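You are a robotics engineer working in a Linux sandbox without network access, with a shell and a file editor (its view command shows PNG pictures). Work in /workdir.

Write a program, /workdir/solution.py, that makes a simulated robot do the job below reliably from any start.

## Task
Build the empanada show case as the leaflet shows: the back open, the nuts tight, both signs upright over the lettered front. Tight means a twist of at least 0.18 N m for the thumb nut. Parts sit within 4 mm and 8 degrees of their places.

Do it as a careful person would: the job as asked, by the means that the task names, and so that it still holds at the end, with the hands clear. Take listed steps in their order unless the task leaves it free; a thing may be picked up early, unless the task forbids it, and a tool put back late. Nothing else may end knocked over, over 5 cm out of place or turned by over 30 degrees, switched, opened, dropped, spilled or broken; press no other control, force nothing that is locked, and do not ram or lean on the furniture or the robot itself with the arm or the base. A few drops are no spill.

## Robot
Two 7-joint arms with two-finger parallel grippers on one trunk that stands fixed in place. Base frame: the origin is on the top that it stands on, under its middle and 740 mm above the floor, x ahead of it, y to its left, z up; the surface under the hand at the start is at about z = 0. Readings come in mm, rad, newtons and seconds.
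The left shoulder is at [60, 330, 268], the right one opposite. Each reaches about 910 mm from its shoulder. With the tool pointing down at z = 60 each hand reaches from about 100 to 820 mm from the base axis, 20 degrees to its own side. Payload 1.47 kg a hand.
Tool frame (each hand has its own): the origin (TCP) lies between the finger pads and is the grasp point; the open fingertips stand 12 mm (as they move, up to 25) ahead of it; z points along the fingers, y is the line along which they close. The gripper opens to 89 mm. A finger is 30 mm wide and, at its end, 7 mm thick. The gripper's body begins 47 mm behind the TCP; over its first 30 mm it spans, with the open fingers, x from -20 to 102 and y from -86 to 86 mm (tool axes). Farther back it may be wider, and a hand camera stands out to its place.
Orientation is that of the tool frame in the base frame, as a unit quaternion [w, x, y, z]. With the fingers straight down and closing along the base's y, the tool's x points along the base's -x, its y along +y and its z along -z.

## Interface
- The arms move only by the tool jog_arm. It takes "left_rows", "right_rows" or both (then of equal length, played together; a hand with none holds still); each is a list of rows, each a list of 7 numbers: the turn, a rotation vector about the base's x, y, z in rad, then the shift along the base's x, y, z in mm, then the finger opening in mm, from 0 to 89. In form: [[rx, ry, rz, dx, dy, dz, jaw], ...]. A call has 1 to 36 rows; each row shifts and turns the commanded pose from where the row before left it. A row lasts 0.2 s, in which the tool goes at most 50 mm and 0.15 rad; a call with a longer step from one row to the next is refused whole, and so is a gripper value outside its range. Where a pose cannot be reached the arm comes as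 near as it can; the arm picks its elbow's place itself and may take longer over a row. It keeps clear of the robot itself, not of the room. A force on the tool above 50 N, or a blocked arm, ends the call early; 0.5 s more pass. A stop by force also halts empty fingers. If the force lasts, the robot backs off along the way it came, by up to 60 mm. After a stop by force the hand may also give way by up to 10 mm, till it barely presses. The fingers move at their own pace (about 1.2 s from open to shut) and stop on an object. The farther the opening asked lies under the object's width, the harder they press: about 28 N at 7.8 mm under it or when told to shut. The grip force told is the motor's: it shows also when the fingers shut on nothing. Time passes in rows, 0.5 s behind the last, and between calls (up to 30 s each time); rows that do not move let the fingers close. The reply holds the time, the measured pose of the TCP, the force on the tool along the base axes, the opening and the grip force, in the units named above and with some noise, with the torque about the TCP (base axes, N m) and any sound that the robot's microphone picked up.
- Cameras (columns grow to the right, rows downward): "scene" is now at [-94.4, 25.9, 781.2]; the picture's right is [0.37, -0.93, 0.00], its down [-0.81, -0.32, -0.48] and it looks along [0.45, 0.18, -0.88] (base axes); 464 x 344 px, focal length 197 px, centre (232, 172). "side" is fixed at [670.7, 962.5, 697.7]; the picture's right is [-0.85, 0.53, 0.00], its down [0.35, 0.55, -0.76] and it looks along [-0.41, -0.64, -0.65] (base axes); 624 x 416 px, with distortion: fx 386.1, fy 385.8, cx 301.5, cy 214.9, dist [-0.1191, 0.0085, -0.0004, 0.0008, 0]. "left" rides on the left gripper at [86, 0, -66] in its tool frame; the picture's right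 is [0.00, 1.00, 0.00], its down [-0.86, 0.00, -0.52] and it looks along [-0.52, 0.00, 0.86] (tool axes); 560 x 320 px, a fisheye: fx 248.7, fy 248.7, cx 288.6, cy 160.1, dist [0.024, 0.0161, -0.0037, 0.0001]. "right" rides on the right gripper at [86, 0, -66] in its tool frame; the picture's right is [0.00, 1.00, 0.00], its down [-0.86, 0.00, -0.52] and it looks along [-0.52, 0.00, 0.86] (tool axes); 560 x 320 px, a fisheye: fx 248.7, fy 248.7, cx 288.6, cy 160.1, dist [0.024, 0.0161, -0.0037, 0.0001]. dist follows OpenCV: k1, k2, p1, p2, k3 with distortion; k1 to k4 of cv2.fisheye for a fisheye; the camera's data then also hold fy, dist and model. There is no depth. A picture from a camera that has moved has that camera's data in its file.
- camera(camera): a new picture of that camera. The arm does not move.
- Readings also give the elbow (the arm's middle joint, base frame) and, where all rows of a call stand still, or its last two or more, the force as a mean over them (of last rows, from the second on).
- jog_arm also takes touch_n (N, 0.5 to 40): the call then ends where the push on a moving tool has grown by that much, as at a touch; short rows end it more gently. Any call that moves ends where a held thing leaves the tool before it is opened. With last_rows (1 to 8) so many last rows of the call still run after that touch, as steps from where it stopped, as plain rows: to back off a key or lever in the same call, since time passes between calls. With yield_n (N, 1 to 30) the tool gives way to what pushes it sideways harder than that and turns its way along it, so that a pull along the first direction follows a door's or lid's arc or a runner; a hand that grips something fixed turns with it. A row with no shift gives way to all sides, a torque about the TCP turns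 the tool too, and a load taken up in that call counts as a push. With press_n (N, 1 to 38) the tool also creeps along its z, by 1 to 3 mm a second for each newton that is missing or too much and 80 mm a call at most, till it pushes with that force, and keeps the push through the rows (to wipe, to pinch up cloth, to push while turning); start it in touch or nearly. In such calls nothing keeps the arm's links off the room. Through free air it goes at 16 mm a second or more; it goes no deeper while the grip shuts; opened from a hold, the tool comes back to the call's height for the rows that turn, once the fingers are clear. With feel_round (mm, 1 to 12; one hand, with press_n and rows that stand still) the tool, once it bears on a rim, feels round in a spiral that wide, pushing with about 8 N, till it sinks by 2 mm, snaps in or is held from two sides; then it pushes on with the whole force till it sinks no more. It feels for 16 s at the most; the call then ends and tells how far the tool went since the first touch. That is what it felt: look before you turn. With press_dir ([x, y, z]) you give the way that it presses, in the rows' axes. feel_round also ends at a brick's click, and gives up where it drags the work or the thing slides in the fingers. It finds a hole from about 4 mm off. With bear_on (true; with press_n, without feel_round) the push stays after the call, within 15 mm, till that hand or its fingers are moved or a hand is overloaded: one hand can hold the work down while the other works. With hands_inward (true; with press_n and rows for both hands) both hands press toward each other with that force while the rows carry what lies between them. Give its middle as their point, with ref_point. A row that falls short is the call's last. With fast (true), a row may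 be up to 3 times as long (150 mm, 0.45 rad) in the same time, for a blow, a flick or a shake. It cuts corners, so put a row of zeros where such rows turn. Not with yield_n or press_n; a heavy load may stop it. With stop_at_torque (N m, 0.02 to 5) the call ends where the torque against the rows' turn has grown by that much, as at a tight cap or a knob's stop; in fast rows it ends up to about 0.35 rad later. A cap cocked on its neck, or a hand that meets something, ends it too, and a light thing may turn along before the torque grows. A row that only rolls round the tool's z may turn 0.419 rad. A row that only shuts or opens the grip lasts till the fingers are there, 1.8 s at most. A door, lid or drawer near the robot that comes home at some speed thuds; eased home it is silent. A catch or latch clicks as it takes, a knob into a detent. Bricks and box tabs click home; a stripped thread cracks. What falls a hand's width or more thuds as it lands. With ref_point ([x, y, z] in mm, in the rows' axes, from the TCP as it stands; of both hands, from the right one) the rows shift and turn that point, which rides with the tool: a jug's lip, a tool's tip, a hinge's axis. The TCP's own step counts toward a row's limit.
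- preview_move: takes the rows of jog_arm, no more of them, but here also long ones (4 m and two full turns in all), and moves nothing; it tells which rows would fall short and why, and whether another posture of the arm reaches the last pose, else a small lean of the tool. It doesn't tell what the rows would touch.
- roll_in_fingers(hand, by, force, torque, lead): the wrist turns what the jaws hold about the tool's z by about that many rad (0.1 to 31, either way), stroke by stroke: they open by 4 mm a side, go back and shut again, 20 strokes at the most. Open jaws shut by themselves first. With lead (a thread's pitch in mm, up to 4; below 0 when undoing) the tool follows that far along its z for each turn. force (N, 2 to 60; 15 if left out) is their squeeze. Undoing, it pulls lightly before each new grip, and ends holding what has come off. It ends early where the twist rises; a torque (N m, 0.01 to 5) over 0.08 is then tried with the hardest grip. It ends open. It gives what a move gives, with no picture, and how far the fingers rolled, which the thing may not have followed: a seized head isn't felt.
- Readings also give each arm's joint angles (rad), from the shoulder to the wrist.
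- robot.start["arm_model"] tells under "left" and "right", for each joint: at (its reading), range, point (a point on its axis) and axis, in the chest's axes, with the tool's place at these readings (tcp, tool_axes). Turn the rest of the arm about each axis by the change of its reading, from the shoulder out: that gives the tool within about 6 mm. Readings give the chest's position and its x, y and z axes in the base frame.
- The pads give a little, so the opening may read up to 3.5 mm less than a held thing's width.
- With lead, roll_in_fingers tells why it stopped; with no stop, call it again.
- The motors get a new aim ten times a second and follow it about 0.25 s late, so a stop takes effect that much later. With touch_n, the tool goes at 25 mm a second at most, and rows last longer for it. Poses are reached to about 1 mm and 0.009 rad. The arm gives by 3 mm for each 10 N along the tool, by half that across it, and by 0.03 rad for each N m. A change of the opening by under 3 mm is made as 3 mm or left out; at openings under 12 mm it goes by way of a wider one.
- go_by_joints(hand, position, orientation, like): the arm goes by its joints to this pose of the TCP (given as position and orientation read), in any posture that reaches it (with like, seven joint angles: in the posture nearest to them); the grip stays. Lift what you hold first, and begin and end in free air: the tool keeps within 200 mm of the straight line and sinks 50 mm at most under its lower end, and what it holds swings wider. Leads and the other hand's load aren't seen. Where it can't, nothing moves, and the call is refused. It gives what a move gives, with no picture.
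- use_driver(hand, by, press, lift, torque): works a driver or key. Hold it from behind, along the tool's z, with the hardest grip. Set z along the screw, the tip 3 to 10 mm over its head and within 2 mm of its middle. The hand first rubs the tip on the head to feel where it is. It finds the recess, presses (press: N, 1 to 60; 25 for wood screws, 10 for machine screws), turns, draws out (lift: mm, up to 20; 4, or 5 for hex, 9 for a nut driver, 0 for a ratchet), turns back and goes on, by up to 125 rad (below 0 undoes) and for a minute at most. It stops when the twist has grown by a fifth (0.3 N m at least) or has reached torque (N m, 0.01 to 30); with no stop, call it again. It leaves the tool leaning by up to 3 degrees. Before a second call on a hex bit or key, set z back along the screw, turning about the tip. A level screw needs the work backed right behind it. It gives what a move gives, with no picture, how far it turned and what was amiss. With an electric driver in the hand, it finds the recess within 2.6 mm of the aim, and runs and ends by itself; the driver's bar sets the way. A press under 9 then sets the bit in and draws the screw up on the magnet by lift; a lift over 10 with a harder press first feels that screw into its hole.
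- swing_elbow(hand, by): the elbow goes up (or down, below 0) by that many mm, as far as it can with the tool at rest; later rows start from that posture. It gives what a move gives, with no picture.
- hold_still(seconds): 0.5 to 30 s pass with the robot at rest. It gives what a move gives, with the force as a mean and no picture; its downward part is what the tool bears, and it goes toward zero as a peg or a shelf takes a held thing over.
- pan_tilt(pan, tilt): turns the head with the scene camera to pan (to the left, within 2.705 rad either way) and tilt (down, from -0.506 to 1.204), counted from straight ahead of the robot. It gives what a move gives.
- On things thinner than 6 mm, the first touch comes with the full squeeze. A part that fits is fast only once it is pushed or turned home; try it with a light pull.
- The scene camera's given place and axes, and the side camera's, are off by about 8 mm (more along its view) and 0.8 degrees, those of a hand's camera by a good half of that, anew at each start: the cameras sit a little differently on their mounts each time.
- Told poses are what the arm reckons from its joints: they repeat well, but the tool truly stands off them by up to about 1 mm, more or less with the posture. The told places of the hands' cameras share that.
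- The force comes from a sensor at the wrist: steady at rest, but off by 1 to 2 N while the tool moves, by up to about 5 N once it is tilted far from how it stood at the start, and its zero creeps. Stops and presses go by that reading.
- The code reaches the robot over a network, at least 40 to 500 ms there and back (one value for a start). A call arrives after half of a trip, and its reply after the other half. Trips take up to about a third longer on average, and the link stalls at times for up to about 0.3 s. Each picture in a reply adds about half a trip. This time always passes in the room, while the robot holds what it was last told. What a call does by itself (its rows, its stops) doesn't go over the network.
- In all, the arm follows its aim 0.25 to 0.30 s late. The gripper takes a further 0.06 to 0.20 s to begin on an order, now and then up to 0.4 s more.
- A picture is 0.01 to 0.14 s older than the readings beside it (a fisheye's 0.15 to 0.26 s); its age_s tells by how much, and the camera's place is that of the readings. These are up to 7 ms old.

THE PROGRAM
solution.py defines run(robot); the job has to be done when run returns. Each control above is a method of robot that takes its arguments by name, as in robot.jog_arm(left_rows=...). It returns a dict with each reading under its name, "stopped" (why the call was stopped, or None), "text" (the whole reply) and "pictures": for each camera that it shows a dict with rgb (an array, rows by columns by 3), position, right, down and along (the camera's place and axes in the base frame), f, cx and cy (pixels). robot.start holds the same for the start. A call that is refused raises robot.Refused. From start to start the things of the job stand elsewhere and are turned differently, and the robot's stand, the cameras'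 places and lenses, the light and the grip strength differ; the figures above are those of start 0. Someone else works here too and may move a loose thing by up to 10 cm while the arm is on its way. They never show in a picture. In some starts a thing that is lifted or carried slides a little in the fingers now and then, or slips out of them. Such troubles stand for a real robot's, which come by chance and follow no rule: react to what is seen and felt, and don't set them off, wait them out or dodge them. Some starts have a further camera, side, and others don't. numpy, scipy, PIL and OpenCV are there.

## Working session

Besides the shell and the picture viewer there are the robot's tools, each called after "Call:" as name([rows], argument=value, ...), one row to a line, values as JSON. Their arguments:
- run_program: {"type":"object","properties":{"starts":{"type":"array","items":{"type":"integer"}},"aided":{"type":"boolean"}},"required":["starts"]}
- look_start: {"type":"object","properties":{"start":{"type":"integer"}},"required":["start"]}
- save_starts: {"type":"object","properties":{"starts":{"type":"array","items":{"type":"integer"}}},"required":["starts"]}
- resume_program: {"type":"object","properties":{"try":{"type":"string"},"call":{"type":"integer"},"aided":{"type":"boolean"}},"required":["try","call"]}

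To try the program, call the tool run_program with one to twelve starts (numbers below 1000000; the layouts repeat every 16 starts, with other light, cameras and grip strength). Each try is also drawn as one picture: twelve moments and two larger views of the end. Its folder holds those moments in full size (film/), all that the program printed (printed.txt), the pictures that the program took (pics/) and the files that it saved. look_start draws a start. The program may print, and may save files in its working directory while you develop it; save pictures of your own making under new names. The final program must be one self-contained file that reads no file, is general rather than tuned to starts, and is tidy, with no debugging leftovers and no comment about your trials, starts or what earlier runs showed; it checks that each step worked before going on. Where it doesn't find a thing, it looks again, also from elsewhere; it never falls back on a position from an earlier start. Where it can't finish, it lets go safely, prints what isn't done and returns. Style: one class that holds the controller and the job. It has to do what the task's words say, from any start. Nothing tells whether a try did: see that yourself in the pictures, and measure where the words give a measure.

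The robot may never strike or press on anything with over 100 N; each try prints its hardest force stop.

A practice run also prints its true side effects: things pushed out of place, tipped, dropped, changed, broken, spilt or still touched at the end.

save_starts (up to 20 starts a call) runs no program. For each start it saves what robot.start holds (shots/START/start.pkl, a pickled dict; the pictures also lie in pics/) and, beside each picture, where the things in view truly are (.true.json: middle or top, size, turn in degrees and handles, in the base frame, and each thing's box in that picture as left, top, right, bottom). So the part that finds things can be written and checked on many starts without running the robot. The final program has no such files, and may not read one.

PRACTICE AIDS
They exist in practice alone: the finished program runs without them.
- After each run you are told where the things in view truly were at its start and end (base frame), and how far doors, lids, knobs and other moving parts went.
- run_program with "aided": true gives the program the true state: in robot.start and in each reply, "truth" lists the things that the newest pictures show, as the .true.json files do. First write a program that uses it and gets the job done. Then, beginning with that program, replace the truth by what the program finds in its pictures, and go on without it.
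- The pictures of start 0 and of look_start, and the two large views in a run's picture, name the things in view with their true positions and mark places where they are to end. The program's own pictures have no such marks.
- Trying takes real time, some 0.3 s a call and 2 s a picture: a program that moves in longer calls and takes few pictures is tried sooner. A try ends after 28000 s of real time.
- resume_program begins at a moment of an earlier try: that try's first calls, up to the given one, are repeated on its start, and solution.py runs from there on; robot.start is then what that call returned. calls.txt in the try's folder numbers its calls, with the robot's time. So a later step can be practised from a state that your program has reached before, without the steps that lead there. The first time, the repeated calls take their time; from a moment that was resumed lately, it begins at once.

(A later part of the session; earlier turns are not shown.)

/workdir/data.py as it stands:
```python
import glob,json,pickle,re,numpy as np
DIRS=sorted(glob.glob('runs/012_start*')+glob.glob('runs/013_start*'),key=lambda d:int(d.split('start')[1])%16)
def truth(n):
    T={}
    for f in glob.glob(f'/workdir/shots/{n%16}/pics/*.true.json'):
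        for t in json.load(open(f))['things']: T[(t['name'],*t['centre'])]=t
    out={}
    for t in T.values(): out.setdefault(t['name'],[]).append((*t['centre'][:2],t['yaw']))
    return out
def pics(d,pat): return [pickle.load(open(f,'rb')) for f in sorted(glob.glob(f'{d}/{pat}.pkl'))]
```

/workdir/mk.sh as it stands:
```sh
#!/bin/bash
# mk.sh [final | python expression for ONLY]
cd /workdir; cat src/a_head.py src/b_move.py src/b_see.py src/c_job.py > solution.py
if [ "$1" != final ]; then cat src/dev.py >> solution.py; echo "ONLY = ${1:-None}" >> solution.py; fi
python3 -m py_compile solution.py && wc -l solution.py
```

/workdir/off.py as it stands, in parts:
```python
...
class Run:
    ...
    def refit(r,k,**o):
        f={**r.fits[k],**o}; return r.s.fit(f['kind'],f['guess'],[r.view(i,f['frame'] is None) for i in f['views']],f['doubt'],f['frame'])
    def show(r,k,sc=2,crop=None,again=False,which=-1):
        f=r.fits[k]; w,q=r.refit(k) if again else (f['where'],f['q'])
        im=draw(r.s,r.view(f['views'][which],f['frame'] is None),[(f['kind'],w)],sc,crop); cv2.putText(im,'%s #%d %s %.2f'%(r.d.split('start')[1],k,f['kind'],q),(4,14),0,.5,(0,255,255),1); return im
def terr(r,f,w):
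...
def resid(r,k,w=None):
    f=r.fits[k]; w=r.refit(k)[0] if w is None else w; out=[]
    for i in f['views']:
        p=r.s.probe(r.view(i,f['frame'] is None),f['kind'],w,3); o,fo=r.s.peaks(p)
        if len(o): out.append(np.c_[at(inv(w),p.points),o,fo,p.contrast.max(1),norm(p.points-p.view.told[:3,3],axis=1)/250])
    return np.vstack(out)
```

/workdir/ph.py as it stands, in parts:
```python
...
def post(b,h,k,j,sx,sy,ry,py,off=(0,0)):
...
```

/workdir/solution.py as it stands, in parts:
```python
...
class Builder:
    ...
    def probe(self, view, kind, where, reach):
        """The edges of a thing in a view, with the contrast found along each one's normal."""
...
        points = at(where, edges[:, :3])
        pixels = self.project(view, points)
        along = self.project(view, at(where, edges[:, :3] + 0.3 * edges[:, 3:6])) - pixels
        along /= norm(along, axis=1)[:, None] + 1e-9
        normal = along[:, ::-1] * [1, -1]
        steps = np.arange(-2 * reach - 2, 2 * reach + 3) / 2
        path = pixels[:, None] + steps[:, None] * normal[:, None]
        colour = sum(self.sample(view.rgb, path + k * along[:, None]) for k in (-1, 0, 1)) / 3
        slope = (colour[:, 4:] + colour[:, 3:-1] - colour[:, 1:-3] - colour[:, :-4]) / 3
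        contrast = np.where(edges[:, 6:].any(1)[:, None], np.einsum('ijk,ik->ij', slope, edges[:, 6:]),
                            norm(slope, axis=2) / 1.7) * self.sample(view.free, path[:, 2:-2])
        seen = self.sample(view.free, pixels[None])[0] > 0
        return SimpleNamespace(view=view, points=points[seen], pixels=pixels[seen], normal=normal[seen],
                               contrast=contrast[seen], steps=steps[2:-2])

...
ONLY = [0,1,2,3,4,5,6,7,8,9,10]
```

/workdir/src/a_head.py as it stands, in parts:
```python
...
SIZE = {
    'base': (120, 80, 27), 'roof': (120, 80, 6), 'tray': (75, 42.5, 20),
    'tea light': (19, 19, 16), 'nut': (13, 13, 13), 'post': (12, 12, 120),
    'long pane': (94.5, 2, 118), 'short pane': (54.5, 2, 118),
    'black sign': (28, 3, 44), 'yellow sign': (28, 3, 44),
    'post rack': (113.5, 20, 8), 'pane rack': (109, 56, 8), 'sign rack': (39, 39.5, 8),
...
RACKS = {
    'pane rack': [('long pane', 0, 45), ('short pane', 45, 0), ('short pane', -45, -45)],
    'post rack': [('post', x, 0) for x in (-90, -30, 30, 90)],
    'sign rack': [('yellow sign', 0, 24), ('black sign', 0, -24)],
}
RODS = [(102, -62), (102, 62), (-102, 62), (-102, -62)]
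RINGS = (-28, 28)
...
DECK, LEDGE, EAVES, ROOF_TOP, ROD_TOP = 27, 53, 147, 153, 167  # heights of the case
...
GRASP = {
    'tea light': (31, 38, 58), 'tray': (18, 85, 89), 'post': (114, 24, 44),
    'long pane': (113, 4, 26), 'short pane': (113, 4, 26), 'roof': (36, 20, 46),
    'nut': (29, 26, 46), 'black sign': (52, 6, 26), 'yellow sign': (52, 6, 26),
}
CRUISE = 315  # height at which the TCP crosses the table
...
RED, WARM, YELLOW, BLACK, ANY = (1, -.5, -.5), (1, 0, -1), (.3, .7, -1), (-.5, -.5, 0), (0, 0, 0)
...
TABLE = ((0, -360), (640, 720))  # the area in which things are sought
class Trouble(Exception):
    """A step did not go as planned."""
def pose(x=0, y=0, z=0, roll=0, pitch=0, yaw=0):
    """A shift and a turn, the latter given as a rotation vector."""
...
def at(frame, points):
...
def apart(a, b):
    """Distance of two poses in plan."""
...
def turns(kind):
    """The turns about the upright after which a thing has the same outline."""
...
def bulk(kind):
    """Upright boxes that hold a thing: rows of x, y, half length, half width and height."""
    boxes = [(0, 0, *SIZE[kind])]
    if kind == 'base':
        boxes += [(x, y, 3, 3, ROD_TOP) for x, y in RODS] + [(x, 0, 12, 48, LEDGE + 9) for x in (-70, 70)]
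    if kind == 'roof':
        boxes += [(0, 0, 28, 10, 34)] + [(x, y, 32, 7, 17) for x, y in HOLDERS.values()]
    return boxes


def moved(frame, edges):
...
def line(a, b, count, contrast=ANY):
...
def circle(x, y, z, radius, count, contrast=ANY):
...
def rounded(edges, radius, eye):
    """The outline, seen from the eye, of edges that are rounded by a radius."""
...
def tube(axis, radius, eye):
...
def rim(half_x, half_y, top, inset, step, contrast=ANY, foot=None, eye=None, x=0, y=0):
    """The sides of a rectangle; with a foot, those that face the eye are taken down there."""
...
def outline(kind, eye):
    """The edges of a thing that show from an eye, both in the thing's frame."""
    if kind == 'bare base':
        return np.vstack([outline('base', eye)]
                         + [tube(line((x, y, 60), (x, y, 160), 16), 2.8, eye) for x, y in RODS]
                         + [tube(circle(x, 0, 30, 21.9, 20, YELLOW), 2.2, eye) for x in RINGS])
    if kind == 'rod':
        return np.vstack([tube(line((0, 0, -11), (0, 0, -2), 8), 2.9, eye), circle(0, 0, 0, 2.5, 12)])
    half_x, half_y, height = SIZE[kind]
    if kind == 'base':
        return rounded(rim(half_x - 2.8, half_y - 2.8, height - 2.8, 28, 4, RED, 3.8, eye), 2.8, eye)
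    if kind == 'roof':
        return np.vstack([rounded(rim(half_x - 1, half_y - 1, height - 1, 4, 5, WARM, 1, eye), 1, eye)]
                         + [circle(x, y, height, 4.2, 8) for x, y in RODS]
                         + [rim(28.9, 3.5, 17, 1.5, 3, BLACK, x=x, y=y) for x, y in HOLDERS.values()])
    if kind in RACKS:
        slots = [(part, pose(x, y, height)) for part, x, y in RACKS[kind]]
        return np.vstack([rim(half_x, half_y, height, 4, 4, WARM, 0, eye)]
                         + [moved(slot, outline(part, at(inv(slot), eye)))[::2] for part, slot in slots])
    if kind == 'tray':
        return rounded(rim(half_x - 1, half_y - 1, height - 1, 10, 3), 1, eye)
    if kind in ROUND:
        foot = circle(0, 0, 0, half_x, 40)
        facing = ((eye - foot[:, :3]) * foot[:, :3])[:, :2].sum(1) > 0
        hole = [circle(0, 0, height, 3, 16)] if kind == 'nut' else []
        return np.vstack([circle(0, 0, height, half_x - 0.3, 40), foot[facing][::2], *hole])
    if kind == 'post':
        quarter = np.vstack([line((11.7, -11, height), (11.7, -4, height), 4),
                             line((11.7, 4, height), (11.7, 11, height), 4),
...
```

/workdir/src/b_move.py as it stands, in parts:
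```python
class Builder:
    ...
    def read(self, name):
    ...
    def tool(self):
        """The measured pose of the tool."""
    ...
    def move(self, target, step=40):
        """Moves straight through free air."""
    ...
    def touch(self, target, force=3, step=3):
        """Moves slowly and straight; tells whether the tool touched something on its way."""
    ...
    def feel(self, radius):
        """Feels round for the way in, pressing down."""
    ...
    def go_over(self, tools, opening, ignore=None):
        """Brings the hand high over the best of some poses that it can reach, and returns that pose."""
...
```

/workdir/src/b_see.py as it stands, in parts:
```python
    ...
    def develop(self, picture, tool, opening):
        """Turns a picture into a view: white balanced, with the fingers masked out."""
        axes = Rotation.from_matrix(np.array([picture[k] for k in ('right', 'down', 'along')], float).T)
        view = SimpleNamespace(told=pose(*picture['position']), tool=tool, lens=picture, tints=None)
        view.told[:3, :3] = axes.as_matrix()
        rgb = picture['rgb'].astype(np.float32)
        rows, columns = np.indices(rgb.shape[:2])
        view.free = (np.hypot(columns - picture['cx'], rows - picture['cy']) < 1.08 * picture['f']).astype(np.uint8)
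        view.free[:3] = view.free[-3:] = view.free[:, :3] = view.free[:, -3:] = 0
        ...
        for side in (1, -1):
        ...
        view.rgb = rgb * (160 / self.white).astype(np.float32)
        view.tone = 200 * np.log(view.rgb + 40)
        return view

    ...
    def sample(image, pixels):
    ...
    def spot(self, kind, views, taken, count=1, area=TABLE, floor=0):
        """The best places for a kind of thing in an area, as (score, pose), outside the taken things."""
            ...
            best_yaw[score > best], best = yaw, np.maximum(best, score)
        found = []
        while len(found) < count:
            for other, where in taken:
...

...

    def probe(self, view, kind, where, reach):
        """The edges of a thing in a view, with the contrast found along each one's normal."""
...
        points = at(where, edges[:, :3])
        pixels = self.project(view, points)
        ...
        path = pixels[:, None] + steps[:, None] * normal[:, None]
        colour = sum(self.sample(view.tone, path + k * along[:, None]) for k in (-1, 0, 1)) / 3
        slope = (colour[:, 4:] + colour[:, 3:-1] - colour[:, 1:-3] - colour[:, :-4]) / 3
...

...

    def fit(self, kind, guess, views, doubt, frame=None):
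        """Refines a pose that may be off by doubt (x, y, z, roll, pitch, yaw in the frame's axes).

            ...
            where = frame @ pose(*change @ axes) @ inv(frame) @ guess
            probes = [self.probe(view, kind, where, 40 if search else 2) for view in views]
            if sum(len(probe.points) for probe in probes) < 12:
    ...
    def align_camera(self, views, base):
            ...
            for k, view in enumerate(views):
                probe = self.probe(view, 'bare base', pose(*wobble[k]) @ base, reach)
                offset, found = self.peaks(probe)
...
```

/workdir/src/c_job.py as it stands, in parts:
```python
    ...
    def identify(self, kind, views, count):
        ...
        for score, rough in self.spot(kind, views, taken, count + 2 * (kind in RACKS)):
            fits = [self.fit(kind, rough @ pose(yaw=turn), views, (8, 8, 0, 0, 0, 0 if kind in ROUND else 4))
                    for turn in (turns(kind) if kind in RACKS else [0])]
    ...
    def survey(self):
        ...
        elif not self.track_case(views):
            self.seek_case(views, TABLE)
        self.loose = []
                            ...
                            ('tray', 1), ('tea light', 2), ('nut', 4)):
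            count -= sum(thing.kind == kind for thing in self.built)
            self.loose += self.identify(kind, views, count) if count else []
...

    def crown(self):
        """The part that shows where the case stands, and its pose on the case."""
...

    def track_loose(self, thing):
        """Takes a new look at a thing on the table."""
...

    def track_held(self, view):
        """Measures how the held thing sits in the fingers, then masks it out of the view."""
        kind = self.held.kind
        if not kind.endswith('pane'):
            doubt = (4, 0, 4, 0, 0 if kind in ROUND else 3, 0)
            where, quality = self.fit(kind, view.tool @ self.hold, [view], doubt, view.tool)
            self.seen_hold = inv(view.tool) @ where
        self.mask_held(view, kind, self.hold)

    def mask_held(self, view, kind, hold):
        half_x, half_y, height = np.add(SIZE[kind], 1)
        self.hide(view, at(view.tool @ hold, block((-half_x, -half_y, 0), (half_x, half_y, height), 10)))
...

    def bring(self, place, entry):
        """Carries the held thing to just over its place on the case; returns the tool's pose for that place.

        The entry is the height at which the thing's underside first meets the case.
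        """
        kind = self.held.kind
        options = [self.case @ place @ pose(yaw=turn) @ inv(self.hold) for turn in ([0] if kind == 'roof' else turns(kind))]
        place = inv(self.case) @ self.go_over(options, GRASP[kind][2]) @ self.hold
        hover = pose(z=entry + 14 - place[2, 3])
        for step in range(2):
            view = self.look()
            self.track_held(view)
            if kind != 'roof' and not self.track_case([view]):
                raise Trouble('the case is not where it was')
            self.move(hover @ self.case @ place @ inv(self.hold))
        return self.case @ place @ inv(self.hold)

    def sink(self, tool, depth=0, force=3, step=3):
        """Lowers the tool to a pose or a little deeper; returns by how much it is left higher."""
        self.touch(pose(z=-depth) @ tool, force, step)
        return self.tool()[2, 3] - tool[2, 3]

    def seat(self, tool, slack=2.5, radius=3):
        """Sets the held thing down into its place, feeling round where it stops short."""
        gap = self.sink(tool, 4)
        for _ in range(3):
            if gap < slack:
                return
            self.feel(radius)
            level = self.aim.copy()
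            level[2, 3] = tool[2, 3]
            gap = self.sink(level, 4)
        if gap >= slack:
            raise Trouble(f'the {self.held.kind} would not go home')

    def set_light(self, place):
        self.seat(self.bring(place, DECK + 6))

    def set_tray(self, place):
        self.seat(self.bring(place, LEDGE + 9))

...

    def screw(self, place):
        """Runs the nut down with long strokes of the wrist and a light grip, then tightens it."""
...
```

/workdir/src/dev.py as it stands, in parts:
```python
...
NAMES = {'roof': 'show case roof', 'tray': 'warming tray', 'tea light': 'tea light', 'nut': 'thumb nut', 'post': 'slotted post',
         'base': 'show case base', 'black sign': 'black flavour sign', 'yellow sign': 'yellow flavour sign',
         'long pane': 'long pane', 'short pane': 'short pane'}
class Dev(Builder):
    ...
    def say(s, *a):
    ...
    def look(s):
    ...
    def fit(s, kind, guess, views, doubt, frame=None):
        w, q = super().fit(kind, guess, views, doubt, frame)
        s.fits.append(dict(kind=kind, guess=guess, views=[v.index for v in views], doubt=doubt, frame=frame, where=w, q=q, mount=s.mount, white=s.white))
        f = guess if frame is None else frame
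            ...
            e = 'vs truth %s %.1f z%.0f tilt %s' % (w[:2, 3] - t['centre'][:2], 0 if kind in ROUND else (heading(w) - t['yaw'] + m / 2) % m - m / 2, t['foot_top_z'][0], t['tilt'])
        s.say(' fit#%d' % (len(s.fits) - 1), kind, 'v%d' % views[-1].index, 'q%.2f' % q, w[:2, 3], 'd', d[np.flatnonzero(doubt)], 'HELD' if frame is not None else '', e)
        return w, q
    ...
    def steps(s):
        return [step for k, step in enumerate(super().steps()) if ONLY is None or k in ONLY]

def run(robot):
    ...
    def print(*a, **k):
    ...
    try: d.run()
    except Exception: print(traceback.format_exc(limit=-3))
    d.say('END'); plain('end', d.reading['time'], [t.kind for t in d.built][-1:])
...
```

```bash
cd /workdir && python3 - <<'E'
s=open('src/b_see.py').read()
s=s.replace("        view.tone = 200 * np.log(view.rgb + 40)\n","").replace("self.sample(view.tone,","self.sample(view.rgb,")
s=s.replace('''    def probe(self, view, kind, where, reach):
        """The edges of a thing in a view, with the contrast found along each one's normal."""
        edges = outline(kind, at(inv(where), (view.told @ self.mount)[:3, 3]))
''','''    def probe(self, view, parts, where, reach):
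        """The edges of a thing in a view, with the contrast found along each one's normal.

        The thing is given by its kind, or as a list of (kind, pose) of its parts.
        """
        eye = (view.told @ self.mount)[:3, 3]
        edges = np.vstack([moved(place, outline(kind, at(inv(where @ place), eye)))
                           for kind, place in ([(parts, pose())] if isinstance(parts, str) else parts)])
''')
s=s.replace("def fit(self, kind, guess,","def fit(self, parts, guess,").replace("self.probe(view, kind, where, 40","self.probe(view, parts, where, 40")
s=s.replace("self.probe(view, 'bare base', pose","self.probe(view, self.landmarks(), pose")
open('src/b_see.py','w').write(s)

s=open('src/a_head.py').read()
a=s.index("    if kind == 'bare base':"); b=s.index("    if kind == 'roof':\n        return np.vstack([rounded")
s=s[:a]+'''    if kind == 'ring':
        return tube(circle(0, 0, 3, 21.9, 20, YELLOW), 2.2, eye)
    if kind == 'rod':
        return tube(line((0, 0, 60), (0, 0, 150), 14), 2.8, eye)
    if kind == 'rod tip':
        return np.vstack([tube(line((0, 0, 155), (0, 0, 165), 5), 2.8, eye), circle(0, 0, ROD_TOP, 2.5, 8)])
    half_x, half_y, height = SIZE[kind]
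    if kind == 'base':
        bound = rim(half_x - 2.8, half_y - 2.8, height - 2.8, 28, 4, RED, 3.8, eye)
        facing = bound[bound[:, 2] < 10, :]
        brow = np.c_[facing[:, :2] + 1.8 * facing[:, [4, 3]] * [1, -1], np.full(len(facing), height - 0.7), facing[:, 3:]]
        return np.vstack([rounded(bound, 2.8, eye), brow])
'''+s[b:]
a=s.index("    if kind in RACKS:\n        slots"); b=s.index("    if kind == 'tray':")
s=s[:a]+'''    if kind in RACKS:
        return rim(half_x, half_y, height, 4, 4, WARM, 0, eye)
'''+s[b:]
s=s.replace("rounded(rim(half_x - 1, half_y - 1, height - 1, 10, 3), 1, eye)","rounded(rim(half_x - 1.3, half_y - 1.6, height - 1, 10, 3), 1, eye)")
s=s.replace("""    'tea light': (31, 38, 58), 'tray': (18, 85, 89), 'post': (114, 24, 44),
    'long pane': (113, 4, 26), 'short pane': (113, 4, 26), 'roof': (36, 20, 46),
    'nut': (29, 26, 46), 'black sign': (52, 6, 26), 'yellow sign': (52, 6, 26),""","""    'tea light': (31, 38, 58), 'tray': (16.5, 85, 89), 'post': (105, 24, 42),
    'long pane': (105, 4, 24), 'short pane': (105, 4, 24), 'roof': (35.5, 20, 46),
    'nut': (28.5, 26, 46), 'black sign': (46, 6, 24), 'yellow sign': (46, 6, 24),""")
open('src/a_head.py','w').write(s)

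s=open('src/c_job.py').read()
s=s.replace('''            fits = [self.fit(kind, rough @ pose(yaw=turn), views,''','''            fits = [self.fit(parts, rough @ pose(yaw=turn), views,''')
s=s.replace('''        found = []
        for score, rough in''','''        parts = [(kind, pose())] + [(part, pose(x, y, SIZE[kind][2])) for part, x, y in RACKS.get(kind, [])]
        found = []
        for score, rough in''')
a=s.index("    def crown(self):"); b=s.index("    def track_loose(")
s=s[:a]+'''    def has(self, kind):
        return [thing for thing in self.built if thing.kind == kind]

    def landmarks(self):
        """The parts of the case that show where it stands, as far as it is built."""
        tips = [('rod tip', pose(x, y)) for x, y in RODS]
        if self.has('roof'):
            return [('roof', pose(z=EAVES))] + tips
        rods = [('rod', place) for _, place in tips if all(apart(place, post.where) > 1 for post in self.has('post'))]
        rings = [] if self.has('tray') else [('ring', pose(x, 0, DECK)) for x in RINGS]
        return [('base', pose())] + tips + rods + rings

    def track_case(self, views, doubt=(3, 3, 0, 0, 0, 1)):
        """Follows small shifts of the case; tells whether it is still there."""
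        where, quality = self.fit(self.landmarks(), self.case, views, doubt)
        if quality > 0.4:
            self.case = where
        return quality > 0.4

    def seek_case(self, views):
        kind, height = ('roof', EAVES) if self.has('roof') else ('base', 0)
        _, rough = self.spot(kind, views, [], floor=height)[0]
        self.case = rough @ pose(z=-height, yaw=180 * (rough[:2, 0] @ self.case[:2, 0] < 0))
        if not self.track_case(views, (8, 8, 0, 0, 0, 4)):
            raise Trouble('the case is not in sight')

'''+s[b:]
s=s.replace("self.seek_case(views, TABLE)","self.seek_case(views)").replace("count -= sum(thing.kind == kind for thing in self.built)","count -= len(self.has(kind))")
a=s.index("    def track_held("); b=s.index("    def mask_held(")
s=s[:a]+'''    def track_held(self, view):
        """Measures how far the held thing has slid down in the fingers, then masks it out of the view."""
        kind = self.held.kind
        if not kind.endswith('pane'):
            where, quality = self.fit(kind, view.tool @ pose(z=4) @ self.hold, [view], (0, 0, 9, 0, 0, 0), view.tool)
            self.fit(kind, where, [view], (2, 0, 2, 0, 3, 0), view.tool)
            if quality > 0.4:
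                self.hold = inv(view.tool) @ where
        self.mask_held(view, kind, self.hold)

'''+s[b:]
a=s.index("    def bring("); b=s.index("    def screw(")
s=s[:a]+'''    def bring(self, place, entry):
        """Carries the held thing to just over its place on the case; returns the TCP's height at that place.

        The entry is the height at which the thing's underside first meets the case.
        """
        kind = self.held.kind
        options = [self.case @ place @ pose(yaw=turn) @ inv(self.hold) for turn in ([0] if kind == 'roof' else turns(kind))]
        place = inv(self.case) @ self.go_over(options, GRASP[kind][2]) @ self.hold
        hover = pose(z=entry + 14 - place[2, 3])
        for _ in range(1 if entry + GRASP[kind][0] > CRUISE - 70 else 2):
            view = self.look()
            self.track_held(view)
            if kind not in ('tray', 'roof') and not self.track_case([view]):
                raise Trouble('the case is not where it was')
            self.move(hover @ self.case @ place @ inv(self.hold))
        return (place @ inv(self.hold))[2, 3]

    def sink(self, height, force=3, step=3):
        """Lowers the tool till it touches or is a little under a height; returns by how much it is left higher."""
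        if self.aim[2, 3] > height:
            self.touch(pose(z=height - 3 - self.aim[2, 3]) @ self.aim, force, step)
        return self.tool()[2, 3] - height

    def seat(self, height, slack=3, radius=3):
        """Lowers the held thing into its place, feeling round where it stops short."""
        for attempt in range(4):
            if self.sink(height) < slack:
                return
            if attempt < 3:
                self.feel(radius)
        raise Trouble(f'the {self.held.kind} would not go home')

    def set_light(self, place):
        self.seat(self.bring(place, DECK + 6))

    def set_tray(self, place):
        self.seat(self.bring(place, LEDGE + 9))

    def set_post(self, place):
        """Threads the post on its rod and brings it down inside the bracket at the deck's corner."""
        height = self.bring(place, ROD_TOP)
        self.seat(height + ROD_TOP - DECK - 10, radius=4)
        if self.sink(height + 18, 7, 5) > 3:
            raise Trouble('the post stuck on its rod')
        foot = self.aim @ self.hold
        inward = at(self.case, place[:3, 3] - 0.5 * np.sign(place[:3, 3]))[:2] - foot[:2, 3]
        self.move(pose(*inward * min(1, 1.5 / norm(inward))) @ self.aim)
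        self.seat(height)

    def set_pane(self, place):
        """Dips one corner into its slot, slides it to the slot's back, and levels the pane into the other slot."""
        self.bring(place, EAVES + 6)
        half = SIZE[self.held.kind][0]
        corner = self.aim @ self.hold @ pose(x=half)
        corner[2, 3] = EAVES
        slant = np.degrees(4 / half)

        def posed(along, across, height, slant, swing=0):
            return corner @ pose(along, across, height, yaw=swing) @ pose(pitch=slant) @ pose(x=-half) @ inv(self.hold)

        def dipped(tool):
            return at(inv(corner) @ tool @ self.hold, [half, 0, 0])

        self.move(posed(-1, 7, 20, slant), 10)
        if not self.touch(posed(-1, 7, -8, slant), 2, 3):
            raise Trouble('the pane met no post')
        self.hold = pose(z=dipped(self.tool())[2]) @ self.hold  # it may have slid in the fingers
        self.move(posed(-1, 7, 3, slant))
        for across in (0, 1.4, -1.4, 2.8, -2.8):
            self.move(posed(-1.7, across, 3, slant), 10)
            if not self.touch(posed(-1.7, across, -4.5, slant), 2, 2):
                break
        else:
            raise Trouble('the pane found no slot')
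        self.touch(posed(5, across, -4.5, slant), 2, 1)
        along = dipped(self.aim)[0] - 0.3
        for swing in np.degrees(np.array([0, 1.4, -1.4, 2.8, -2.8]) / (2 * half)):
            self.move(posed(along, across, -4.5, slant, swing), 2)
            if not self.touch(posed(along, across, -6, 0, swing), 2.5, 1):
                break
        else:
            raise Trouble('the pane found no second slot')
        self.touch(posed(along - 0.7, across, -25, 0, swing), 4, 3)
        if self.sink(posed(0, 0, DECK - EAVES, 0)[2, 3], 5, 5) > 3:
            raise Trouble('the pane stuck in its slots')

    def set_roof(self, place):
        self.seat(self.bring(place, ROD_TOP))

    def set_sign(self, place):
        self.seat(self.bring(place, EAVES + 17))

    def set_nut(self, place):
        self.seat(self.bring(place, ROD_TOP), slack=10.5)
        self.screw(place)

'''+s[b:]
open('src/c_job.py','w').write(s)
s=open('src/dev.py').read()
s=s.replace("        s.fits.append(dict(kind=kind,","        parts = kind; kind = kind if isinstance(kind, str) else 'base' if guess is s.case else kind[0][0]\n        s.fits.append(dict(parts=parts, kind=kind,")
s=s.replace("s.say(' fit#%d'","if len(views) == 1 or kind in RACKS or kind == 'base' or kind.endswith('pane'): s.say(' fit#%d'")
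s=s.replace("traceback.format_exc(limit=-3)","traceback.format_exc(limit=-2)[-400:]")
open('src/dev.py','w').write(s)
s=open('off.py').read()
s=s.replace("r.s.fit(f['kind'],f['guess']","r.s.fit(f.get('parts',f['kind']),f['guess']").replace("[(f['kind'],w)]","[(f.get('parts',f['kind']),w)]").replace("f['frame'] is None),f['kind'],w,3)","f['frame'] is None),f.get('parts',f['kind']),w,3)")
open('off.py','w').write(s)
E
cat > t.py <<'E'
from off import *
R=[Run('014_start%d'%n) for n in range(4)]
for r in R:
    print(r.d[-6:],end=' ')
    for k,f in enumerate(r.fits):
        if f['kind']=='base' and len(f['views'])==1:
            r.s.built=[SimpleNamespace(kind='tray')] if k>62 and r is R[2] else []
            w,q=r.refit(k,parts=r.s.landmarks(),doubt=(3,3,0,0,0,1),guess=r.fits[44]['guess']); print('#%d %.2f'%(k,q),terr(r,f,w).round(1),end=' ')
    print(); 
    for k,f in enumerate(r.fits):
        if f['frame'] is not None:
            w,q=r.refit(k,doubt=(0,0,9,0,0,0),guess=f['guess']@pose(z=-4)); print(f['kind'],'%.2f %.1f'%(q,(f['guess']-w)[2,3]),end=' ')
        elif f['kind']=='tray' and len(f['views'])==1: w,q=r.refit(k); print('TRAY %.2f'%q,terr(r,f,w).round(1),end=' ')
    print()
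E
python3 t.py
```

```text
start0 #44 0.97 [-0.2  0.4  0.2] #46 0.64 [-0.9  0.9  0.1] #47 0.87 [-0.3  0.3  0.1] #52 0.87 [-0.3  0.4  0. ] #54 0.62 [-1.1  0.3  0.2] #55 0.80 [-0.2  0.2  0.2] #144 0.92 [-0.1  0.4 -0.1] #146 0.00 [-0.3  0.4  0.1] 
tea light 0.66 0.1 tea light 0.68 0.4 tea light 0.68 -0.1 tea light 0.59 -0.4 TRAY 0.85 [ 0.5 -0.9 -0.4] TRAY 0.95 [-0.9 -1.  -0.4] TRAY 0.86 [ 0.2 -1.  -0.2] TRAY 0.95 [-0.8 -1.1 -0.3] TRAY 0.91 [ 1.1 -0.7  0.2] TRAY 0.96 [-0.2 -0.8  0.2] tray 0.80 5.9 tray 0.86 5.8 
start1 #44 0.92 [-0.4 -0.9 -0.1] #46 0.56 [-1.1  0.3 -0.4] #47 0.86 [-0.5 -0.6 -0.2] #52 0.83 [-0.7 -0.4 -0.3] #54 0.58 [-0.4 -0.9 -0.3] #55 0.81 [-0.7 -0.5 -0.2] #60 0.70 [-0.7 -0.3 -0.3] #62 0.80 [-0.5 -0.5 -0.2] 
tea light 0.79 -0.8 tea light 0.76 -0.4 tea light 0.94 0.4 tea light 0.97 1.0 TRAY 0.85 [-0.4 -0.9  0.3] TRAY 0.89 [-0.2 -1.1  0.3] tray 0.70 6.5 tray 0.59 7.2 
start2 #44 0.95 [ 0.4  1.  -0.1] #46 0.69 [ 0.   1.8 -0.1] #47 0.87 [ 0.3  1.2 -0. ] #52 0.85 [ 0.5  1.  -0.1] #54 0.72 [-0.  1.  0.] #55 0.80 [ 0.7  1.2 -0. ] #60 0.81 [0.3 0.9 0. ] #62 0.95 [ 0.6  0.7 -0.1] #63 0.91 [ 0.1  0.6 -0. ] #68 0.80 [0.1 1.1 0. ] #70 0.68 [ 0.5  1.  -0.2] 
tea light 0.79 -1.0 tea light 0.59 -0.9 tea light 0.83 -0.3 tea light 0.68 -0.4 TRAY 0.93 [ 0.4  0.4 -0.1] TRAY 0.80 [-1.3  2.4 -0.2] tray 0.75 0.6 tray 0.91 0.1 TRAY 0.98 [-0.6  1.5 -0.1] post 0.63 2.1 post 0.77 2.4 
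start3 #44 0.91 [ 0.2  0.8 -0.5] #46 0.35 [-0.6  1.2  0.3] #47 0.83 [-0.1  0.6 -0.4] #95 0.79 [-0.3  0.6 -0.5] #97 0.43 [ 0.8  0.6 -0.3] #98 0.72 [-0.2  0.8 -0.5] #103 0.75 [ 0.1  0.8 -0.7] 
tea light 0.86 -0.7 tea light 0.92 -0.3 tea light 0.76 -0.4 tea light 0.73 -1.3 TRAY 0.89 [-1.1  0.9  0.8] TRAY 0.96 [-0.6  1.6 -0.2] tray 0.85 0.9 
```

```bash
cd /workdir && python3 - <<'E'
from data import *
L={tuple(map(int,truth(n)['show case base'][0][:2])):n for n in range(16)}
s=open('src/dev.py').read()
s=s.replace("        return [step for k, step in enumerate(super().steps()) if ONLY is None or k in ONLY]","""        T = s.robot.start.get('truth') or []; T = T['things'] if isinstance(T, dict) else T
        n = [%r.get(tuple(map(int, t['centre'][:2]))) for t in T if t['name'] == 'show case base']
        only = ONLY(n[0]) if callable(ONLY) else ONLY
        return [step for k, step in enumerate(super().steps()) if only is None or k in only]""" % L)
open('src/dev.py','w').write(s)
s=open('src/c_job.py').read()
s=s.replace('''        for _ in range(1 if entry + GRASP[kind][0] > CRUISE - 70 else 2):''','''        for close in (False, True)[:1 + (entry + GRASP[kind][0] < CRUISE - 70)]:''')
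s=s.replace('''            if kind not in ('tray', 'roof') and not self.track_case([view]):''','''            hidden = kind in ('tray', 'roof') or (close and kind == 'tea light')
            if not hidden and not self.track_case([view]):''')
open('src/c_job.py','w').write(s)
E
./mk.sh 'lambda n: [3,4,5,6,7,8,9,10,15,16] if n in (1,2,4) else [3,4,5,6,10,11,12,15,16]'
```

```text
1081 solution.py
```

Call:
run_program(starts=[1,2,4,5,6,11], aided=true)

```text
start 1: the program ran to its end; ended at 290 s after 180 calls; force stops 0; side effects: sc pane1 is still touched; picture: runs/015_start1/film.png
truly, at the start (base frame, mm): show case base middle [408.0, 194.0, 84.0], turned -88.0 degrees; tea light middle [199.0, 137.0, 8.0], turned -112.0 degrees; tea light middle [381.0, 16.0, 8.0], turned -93.0 degrees; warming tray middle [361.0, -121.0, 10.0], turned -92.0 degrees; slotted post middle [89.0, 91.0, 68.0], turned -90.0 degrees; slotted post middle [89.0, 31.0, 68.0], turned -90.0 degrees; slotted post middle [89.0, -29.0, 68.0], turned -90.0 degrees; slotted post middle [89.0, -89.0, 68.0], turned -90.0 degrees; long pane middle [233.0, 557.0, 67.0], turned -69.0 degrees; short pane middle [207.0, 499.0, 67.0], turned -69.0 degrees; short pane middle [133.0, 566.0, 67.0], turned -69.0 degrees; show case roof middle [448.0, 516.0, 17.0], turned -124.0 degrees; black flavour sign middle [192.0, 32.0, 30.0], turned -113.0 degrees; yellow flavour sign middle [237.0, 13.0, 30.0], turned -113.0 degrees; thumb nut middle [205.0, 353.0, 7.0], turned -90.0 degrees; thumb nut middle [160.0, 291.0, 7.0], turned -99.0 degrees
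truly, at the end (base frame, mm): show case base middle [408.0, 194.0, 84.0], turned -88.0 degrees; tea light middle [199.0, 137.0, 8.0], turned -112.0 degrees; tea light middle [381.0, 16.0, 8.0], turned -93.0 degrees; warming tray middle [361.0, -121.0, 10.0], turned -92.0 degrees; slotted post middle [350.0, 91.0, 87.0], turned -88.0 degrees; slotted post middle [472.0, 95.0, 87.0], turned 2.0 degrees; slotted post middle [466.0, 297.0, 87.0], turned 3.0 degrees; slotted post middle [343.0, 293.0, 87.0], turned -4.0 degrees; long pane middle [233.0, 557.0, 67.0], turned -69.0 degrees; short pane middle [404.0, 292.0, 205.0], turned -180.0 degrees; short pane middle [133.0, 566.0, 67.0], turned -69.0 degrees; show case roof middle [448.0, 516.0, 17.0], turned -124.0 degrees; black flavour sign middle [192.0, 32.0, 30.0], turned -113.0 degrees; yellow flavour sign middle [237.0, 13.0, 30.0], turned -113.0 degrees; thumb nut middle [205.0, 353.0, 7.0], turned -90.0 degrees; thumb nut middle [160.0, 291.0, 7.0], turned -99.0 degrees
short pane: the pane found no second slot
Traceback (most recent call last):
  File "solution.py", line 959, in build_in
    method(place)
    ~~~~~~^^^^^^^
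  File "solution.py", line 906, in set_pane
    raise Trouble('the pane found no second slot')
<run_path>.Trouble: the pane found no second slot

end 290.1 ['post']

start 2: the program ran to its end; ended at 372 s after 185 calls; force stops 0; side effects: none; picture: runs/015_start2/film.png
truly, at the start (base frame, mm): show case base middle [390.0, 235.0, 84.0], turned -84.0 degrees; tea light middle [250.0, 164.0, 8.0], turned -72.0 degrees; tea light middle [263.0, 29.0, 8.0], turned -104.0 degrees; warming tray middle [375.0, -147.0, 10.0], turned -57.0 degrees; slotted post middle [189.0, -9.0, 68.0], turned -93.0 degrees; slotted post middle [187.0, -69.0, 68.0], turned -93.0 degrees; slotted post middle [184.0, -129.0, 68.0], turned -93.0 degrees; slotted post middle [181.0, -189.0, 68.0], turned -93.0 degrees; long pane middle [241.0, 539.0, 67.0], turned -108.0 degrees; short pane middle [184.0, 510.0, 67.0], turned -108.0 degrees; short pane middle [168.0, 609.0, 67.0], turned -108.0 degrees; show case roof middle [444.0, 520.0, 17.0], turned -97.0 degrees; black flavour sign middle [133.0, 99.0, 30.0], turned -78.0 degrees; yellow flavour sign middle [179.0, 109.0, 30.0], turned -78.0 degrees; thumb nut middle [94.0, 250.0, 7.0], turned -89.0 degrees; thumb nut middle [256.0, 362.0, 7.0], turned -75.0 degrees
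truly, at the end (base frame, mm): show case base middle [390.0, 235.0, 84.0], turned -84.0 degrees; tea light middle [250.0, 164.0, 8.0], turned -72.0 degrees; tea light middle [263.0, 29.0, 8.0], turned -104.0 degrees; warming tray middle [375.0, -147.0, 10.0], turned -57.0 degrees; slotted post middle [339.0, 128.0, 87.0], turned -84.0 degrees; slotted post middle [463.0, 139.0, 87.0], turned -84.0 degrees; slotted post middle [441.0, 343.0, 87.0], turned 95.0 degrees; slotted post middle [368.0, 224.0, 53.0], turned 27.0 degrees; long pane middle [241.0, 539.0, 67.0], turned -108.0 degrees; short pane middle [184.0, 510.0, 67.0], turned -108.0 degrees; short pane middle [168.0, 609.0, 67.0], turned -108.0 degrees; show case roof middle [444.0, 520.0, 17.0], turned -97.0 degrees; black flavour sign middle [133.0, 99.0, 30.0], turned -78.0 degrees; yellow flavour sign middle [179.0, 109.0, 30.0], turned -78.0 degrees; thumb nut middle [94.0, 250.0, 7.0], turned -89.0 degrees; thumb nut middle [256.0, 362.0, 7.0], turned -75.0 degrees
post: the post left the fingers
post: the post is not where it was
post: the post is not where it was
Traceback (most recent call last):
  File "solution.py", line 1062, in build_in
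    s.say('=====', kind, place[:2, 3]); super().build_in(kind, place, method)
                                        ~~~~~~~~~~~~~~~~^^^^^^^^^^^^^^^^^^^^^
  File "solution.py", line 973, in build_in
    raise Trouble(f'the {kind} is not in place')
<run_path>.Trouble: the post is not in place

end 372.0 ['post']

start 4: the program ran to its end; ended at 281 s after 173 calls; force stops 0; side effects: sc pane1 is still touched; picture: runs/015_start4/film.png
truly, at the start (base frame, mm): show case base middle [388.0, 212.0, 84.0], turned -80.0 degrees; tea light middle [274.0, 28.0, 8.0], turned -95.0 degrees; tea light middle [468.0, 32.0, 8.0], turned -98.0 degrees; warming tray middle [364.0, -116.0, 10.0], turned -96.0 degrees; slotted post middle [195.0, -62.0, 68.0], turned -75.0 degrees; slotted post middle [210.0, -120.0, 68.0], turned -75.0 degrees; slotted post middle [225.0, -178.0, 68.0], turned -75.0 degrees; slotted post middle [240.0, -236.0, 68.0], turned -75.0 degrees; long pane middle [195.0, 554.0, 67.0], turned -64.0 degrees; short pane middle [174.0, 494.0, 67.0], turned -64.0 degrees; short pane middle [94.0, 554.0, 67.0], turned -64.0 degrees; show case roof middle [501.0, 510.0, 17.0], turned -119.0 degrees; black flavour sign middle [134.0, 104.0, 30.0], turned -79.0 degrees; yellow flavour sign middle [181.0, 113.0, 30.0], turned -79.0 degrees; thumb nut middle [237.0, 314.0, 7.0], turned -78.0 degrees; thumb nut middle [181.0, 366.0, 7.0], turned -85.0 degrees
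truly, at the end (base frame, mm): show case base middle [388.0, 212.0, 84.0], turned -80.0 degrees; tea light middle [274.0, 28.0, 8.0], turned -95.0 degrees; tea light middle [468.0, 32.0, 8.0], turned -98.0 degrees; warming tray middle [364.0, -116.0, 10.0], turned -96.0 degrees; slotted post middle [346.0, 101.0, 87.0], turned -169.0 degrees; slotted post middle [467.0, 123.0, 87.0], turned 101.0 degrees; slotted post middle [430.0, 323.0, 87.0], turned 100.0 degrees; slotted post middle [309.0, 302.0, 87.0], turned 10.0 degrees; long pane middle [194.0, 554.0, 67.0], turned -64.0 degrees; short pane middle [370.0, 315.0, 210.0], turned -170.0 degrees; short pane middle [94.0, 554.0, 67.0], turned -64.0 degrees; show case roof middle [501.0, 510.0, 17.0], turned -119.0 degrees; black flavour sign middle [134.0, 104.0, 30.0], turned -79.0 degrees; yellow flavour sign middle [181.0, 113.0, 30.0], turned -79.0 degrees; thumb nut middle [237.0, 314.0, 7.0], turned -78.0 degrees; thumb nut middle [181.0, 366.0, 7.0], turned -85.0 degrees
short pane: the pane found no slot
Traceback (most recent call last):
  File "solution.py", line 959, in build_in
    method(place)
    ~~~~~~^^^^^^^
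  File "solution.py", line 898, in set_pane
    raise Trouble('the pane found no slot')
<run_path>.Trouble: the pane found no slot

end 280.8 ['post']

start 5: the program ran to its end; ended at 333 s after 185 calls; force stops 0; side effects: none; picture: runs/015_start5/film.png
truly, at the start (base frame, mm): show case base middle [413.0, 204.0, 84.0], turned -93.0 degrees; tea light middle [310.0, -16.0, 8.0], turned -100.0 degrees; tea light middle [425.0, 9.0, 8.0], turned -87.0 degrees; warming tray middle [421.0, -125.0, 10.0], turned -89.0 degrees; slotted post middle [221.0, -33.0, 68.0], turned -106.0 degrees; slotted post middle [204.0, -90.0, 68.0], turned -106.0 degrees; slotted post middle [188.0, -148.0, 68.0], turned -106.0 degrees; slotted post middle [171.0, -206.0, 68.0], turned -106.0 degrees; long pane middle [251.0, 569.0, 67.0], turned -70.0 degrees; short pane middle [224.0, 512.0, 67.0], turned -70.0 degrees; short pane middle [151.0, 581.0, 67.0], turned -70.0 degrees; show case roof middle [449.0, 522.0, 17.0], turned -70.0 degrees; black flavour sign middle [165.0, 70.0, 30.0], turned -105.0 degrees; yellow flavour sign middle [212.0, 57.0, 30.0], turned -105.0 degrees; thumb nut middle [194.0, 358.0, 7.0], turned -111.0 degrees; thumb nut middle [279.0, 335.0, 7.0], turned -103.0 degrees
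truly, at the end (base frame, mm): show case base middle [413.0, 204.0, 84.0], turned -93.0 degrees; tea light middle [310.0, -16.0, 8.0], turned -100.0 degrees; tea light middle [425.0, 9.0, 8.0], turned -87.0 degrees; warming tray middle [421.0, -125.0, 10.0], turned -89.0 degrees; slotted post middle [346.0, 105.0, 87.0], turned -93.0 degrees; slotted post middle [469.0, 98.0, 87.0], turned -93.0 degrees; slotted post middle [480.0, 302.0, 87.0], turned -93.0 degrees; slotted post middle [171.0, -206.0, 68.0], turned -106.0 degrees; long pane middle [251.0, 569.0, 67.0], turned -70.0 degrees; short pane middle [224.0, 512.0, 67.0], turned -70.0 degrees; short pane middle [151.0, 581.0, 67.0], turned -70.0 degrees; show case roof middle [449.0, 522.0, 17.0], turned -70.0 degrees; black flavour sign middle [165.0, 70.0, 30.0], turned -105.0 degrees; yellow flavour sign middle [212.0, 57.0, 30.0], turned -105.0 degrees; thumb nut middle [194.0, 358.0, 7.0], turned -111.0 degrees; thumb nut middle [279.0, 335.0, 7.0], turned -103.0 degrees
post: the arm could not reach
post: the post is not where it was
post: the post is not where it was
Traceback (most recent call last):
  File "solution.py", line 1062, in build_in
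    s.say('=====', kind, place[:2, 3]); super().build_in(kind, place, method)
                                        ~~~~~~~~~~~~~~~~^^^^^^^^^^^^^^^^^^^^^
  File "solution.py", line 973, in build_in
    raise Trouble(f'the {kind} is not in place')
<run_path>.Trouble: the post is not in place

end 333.2 ['post']

start 6: the program ran to its end; ended at 379 s after 177 calls; force stops 0; side effects: none; picture: runs/015_start6/film.png
truly, at the start (base frame, mm): show case base middle [376.0, 225.0, 84.0], turned -81.0 degrees; tea light middle [317.0, 41.0, 8.0], turned -80.0 degrees; tea light middle [443.0, 30.0, 8.0], turned -82.0 degrees; warming tray middle [291.0, -137.0, 10.0], turned -97.0 degrees; slotted post middle [119.0, 18.0, 68.0], turned -93.0 degrees; slotted post middle [116.0, -41.0, 68.0], turned -93.0 degrees; slotted post middle [113.0, -101.0, 68.0], turned -93.0 degrees; slotted post middle [109.0, -161.0, 68.0], turned -93.0 degrees; long pane middle [254.0, 547.0, 67.0], turned -79.0 degrees; short pane middle [218.0, 495.0, 67.0], turned -79.0 degrees; short pane middle [157.0, 575.0, 67.0], turned -79.0 degrees; show case roof middle [423.0, 542.0, 17.0], turned -70.0 degrees; black flavour sign middle [182.0, 61.0, 30.0], turned -84.0 degrees; yellow flavour sign middle [229.0, 66.0, 30.0], turned -84.0 degrees; thumb nut middle [170.0, 375.0, 7.0], turned -75.0 degrees; thumb nut middle [221.0, 300.0, 7.0], turned -99.0 degrees
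truly, at the end (base frame, mm): show case base middle [372.0, 226.0, 84.0], turned -81.0 degrees; tea light middle [317.0, 41.0, 8.0], turned -80.0 degrees; tea light middle [443.0, 30.0, 8.0], turned -82.0 degrees; warming tray middle [291.0, -137.0, 10.0], turned -97.0 degrees; slotted post middle [327.0, 116.0, 87.0], turned -80.0 degrees; slotted post middle [450.0, 137.0, 87.0], turned -171.0 degrees; slotted post middle [415.0, 337.0, 87.0], turned 8.0 degrees; slotted post middle [109.0, -161.0, 68.0], turned -93.0 degrees; long pane middle [254.0, 547.0, 67.0], turned -79.0 degrees; short pane middle [218.0, 495.0, 67.0], turned -79.0 degrees; short pane middle [157.0, 575.0, 67.0], turned -79.0 degrees; show case roof middle [423.0, 542.0, 17.0], turned -70.0 degrees; black flavour sign middle [182.0, 61.0, 30.0], turned -84.0 degrees; yellow flavour sign middle [229.0, 66.0, 30.0], turned -84.0 degrees; thumb nut middle [170.0, 375.0, 7.0], turned -75.0 degrees; thumb nut middle [221.0, 300.0, 7.0], turned -99.0 degrees
post: the arm could not reach
post: the post is not where it was
post: the post is not where it was
Traceback (most recent call last):
  File "solution.py", line 1062, in build_in
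    s.say('=====', kind, place[:2, 3]); super().build_in(kind, place, method)
                                        ~~~~~~~~~~~~~~~~^^^^^^^^^^^^^^^^^^^^^
  File "solution.py", line 973, in build_in
    raise Trouble(f'the {kind} is not in place')
<run_path>.Trouble: the post is not in place

end 379.1 ['post']

start 11: the program ran to its end; ended at 284 s after 151 calls; force stops 0; side effects: none; picture: runs/015_start11/film.png
truly, at the start (base frame, mm): show case base middle [358.0, 229.0, 84.0], turned -88.0 degrees; tea light middle [271.0, 40.0, 8.0], turned -80.0 degrees; tea light middle [355.0, 36.0, 8.0], turned -94.0 degrees; warming tray middle [342.0, -82.0, 10.0], turned -102.0 degrees; slotted post middle [210.0, -76.0, 68.0], turned -125.0 degrees; slotted post middle [176.0, -125.0, 68.0], turned -125.0 degrees; slotted post middle [142.0, -175.0, 68.0], turned -125.0 degrees; slotted post middle [108.0, -224.0, 68.0], turned -125.0 degrees; long pane middle [201.0, 524.0, 67.0], turned -99.0 degrees; short pane middle [150.0, 487.0, 67.0], turned -99.0 degrees; short pane middle [118.0, 582.0, 67.0], turned -99.0 degrees; show case roof middle [459.0, 507.0, 17.0], turned -93.0 degrees; black flavour sign middle [141.0, 74.0, 30.0], turned -128.0 degrees; yellow flavour sign middle [179.0, 45.0, 30.0], turned -128.0 degrees; thumb nut middle [62.0, 245.0, 7.0], turned -99.0 degrees; thumb nut middle [197.0, 300.0, 7.0], turned -88.0 degrees
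truly, at the end (base frame, mm): show case base middle [356.0, 228.0, 84.0], turned -89.0 degrees; tea light middle [271.0, 40.0, 8.0], turned -80.0 degrees; tea light middle [355.0, 36.0, 8.0], turned -94.0 degrees; warming tray middle [342.0, -82.0, 10.0], turned -102.0 degrees; slotted post middle [295.0, 125.0, 87.0], turned -89.0 degrees; slotted post middle [420.0, 128.0, 87.0], turned -89.0 degrees; slotted post middle [142.0, -175.0, 68.0], turned -125.0 degrees; slotted post middle [108.0, -224.0, 68.0], turned -125.0 degrees; long pane middle [201.0, 524.0, 67.0], turned -99.0 degrees; short pane middle [150.0, 487.0, 67.0], turned -99.0 degrees; short pane middle [118.0, 582.0, 67.0], turned -99.0 degrees; show case roof middle [459.0, 507.0, 17.0], turned -93.0 degrees; black flavour sign middle [141.0, 74.0, 30.0], turned -128.0 degrees; yellow flavour sign middle [179.0, 45.0, 30.0], turned -128.0 degrees; thumb nut middle [62.0, 245.0, 7.0], turned -99.0 degrees; thumb nut middle [197.0, 300.0, 7.0], turned -88.0 degrees
post: the arm could not reach
post: the post is not where it was
post: the post is not where it was
Traceback (most recent call last):
  File "solution.py", line 1062, in build_in
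    s.say('=====', kind, place[:2, 3]); super().build_in(kind, place, method)
                                        ~~~~~~~~~~~~~~~~^^^^^^^^^^^^^^^^^^^^^
  File "solution.py", line 973, in build_in
    raise Trouble(f'the {kind} is not in place')
<run_path>.Trouble: the post is not in place

end 283.7 ['post']
```

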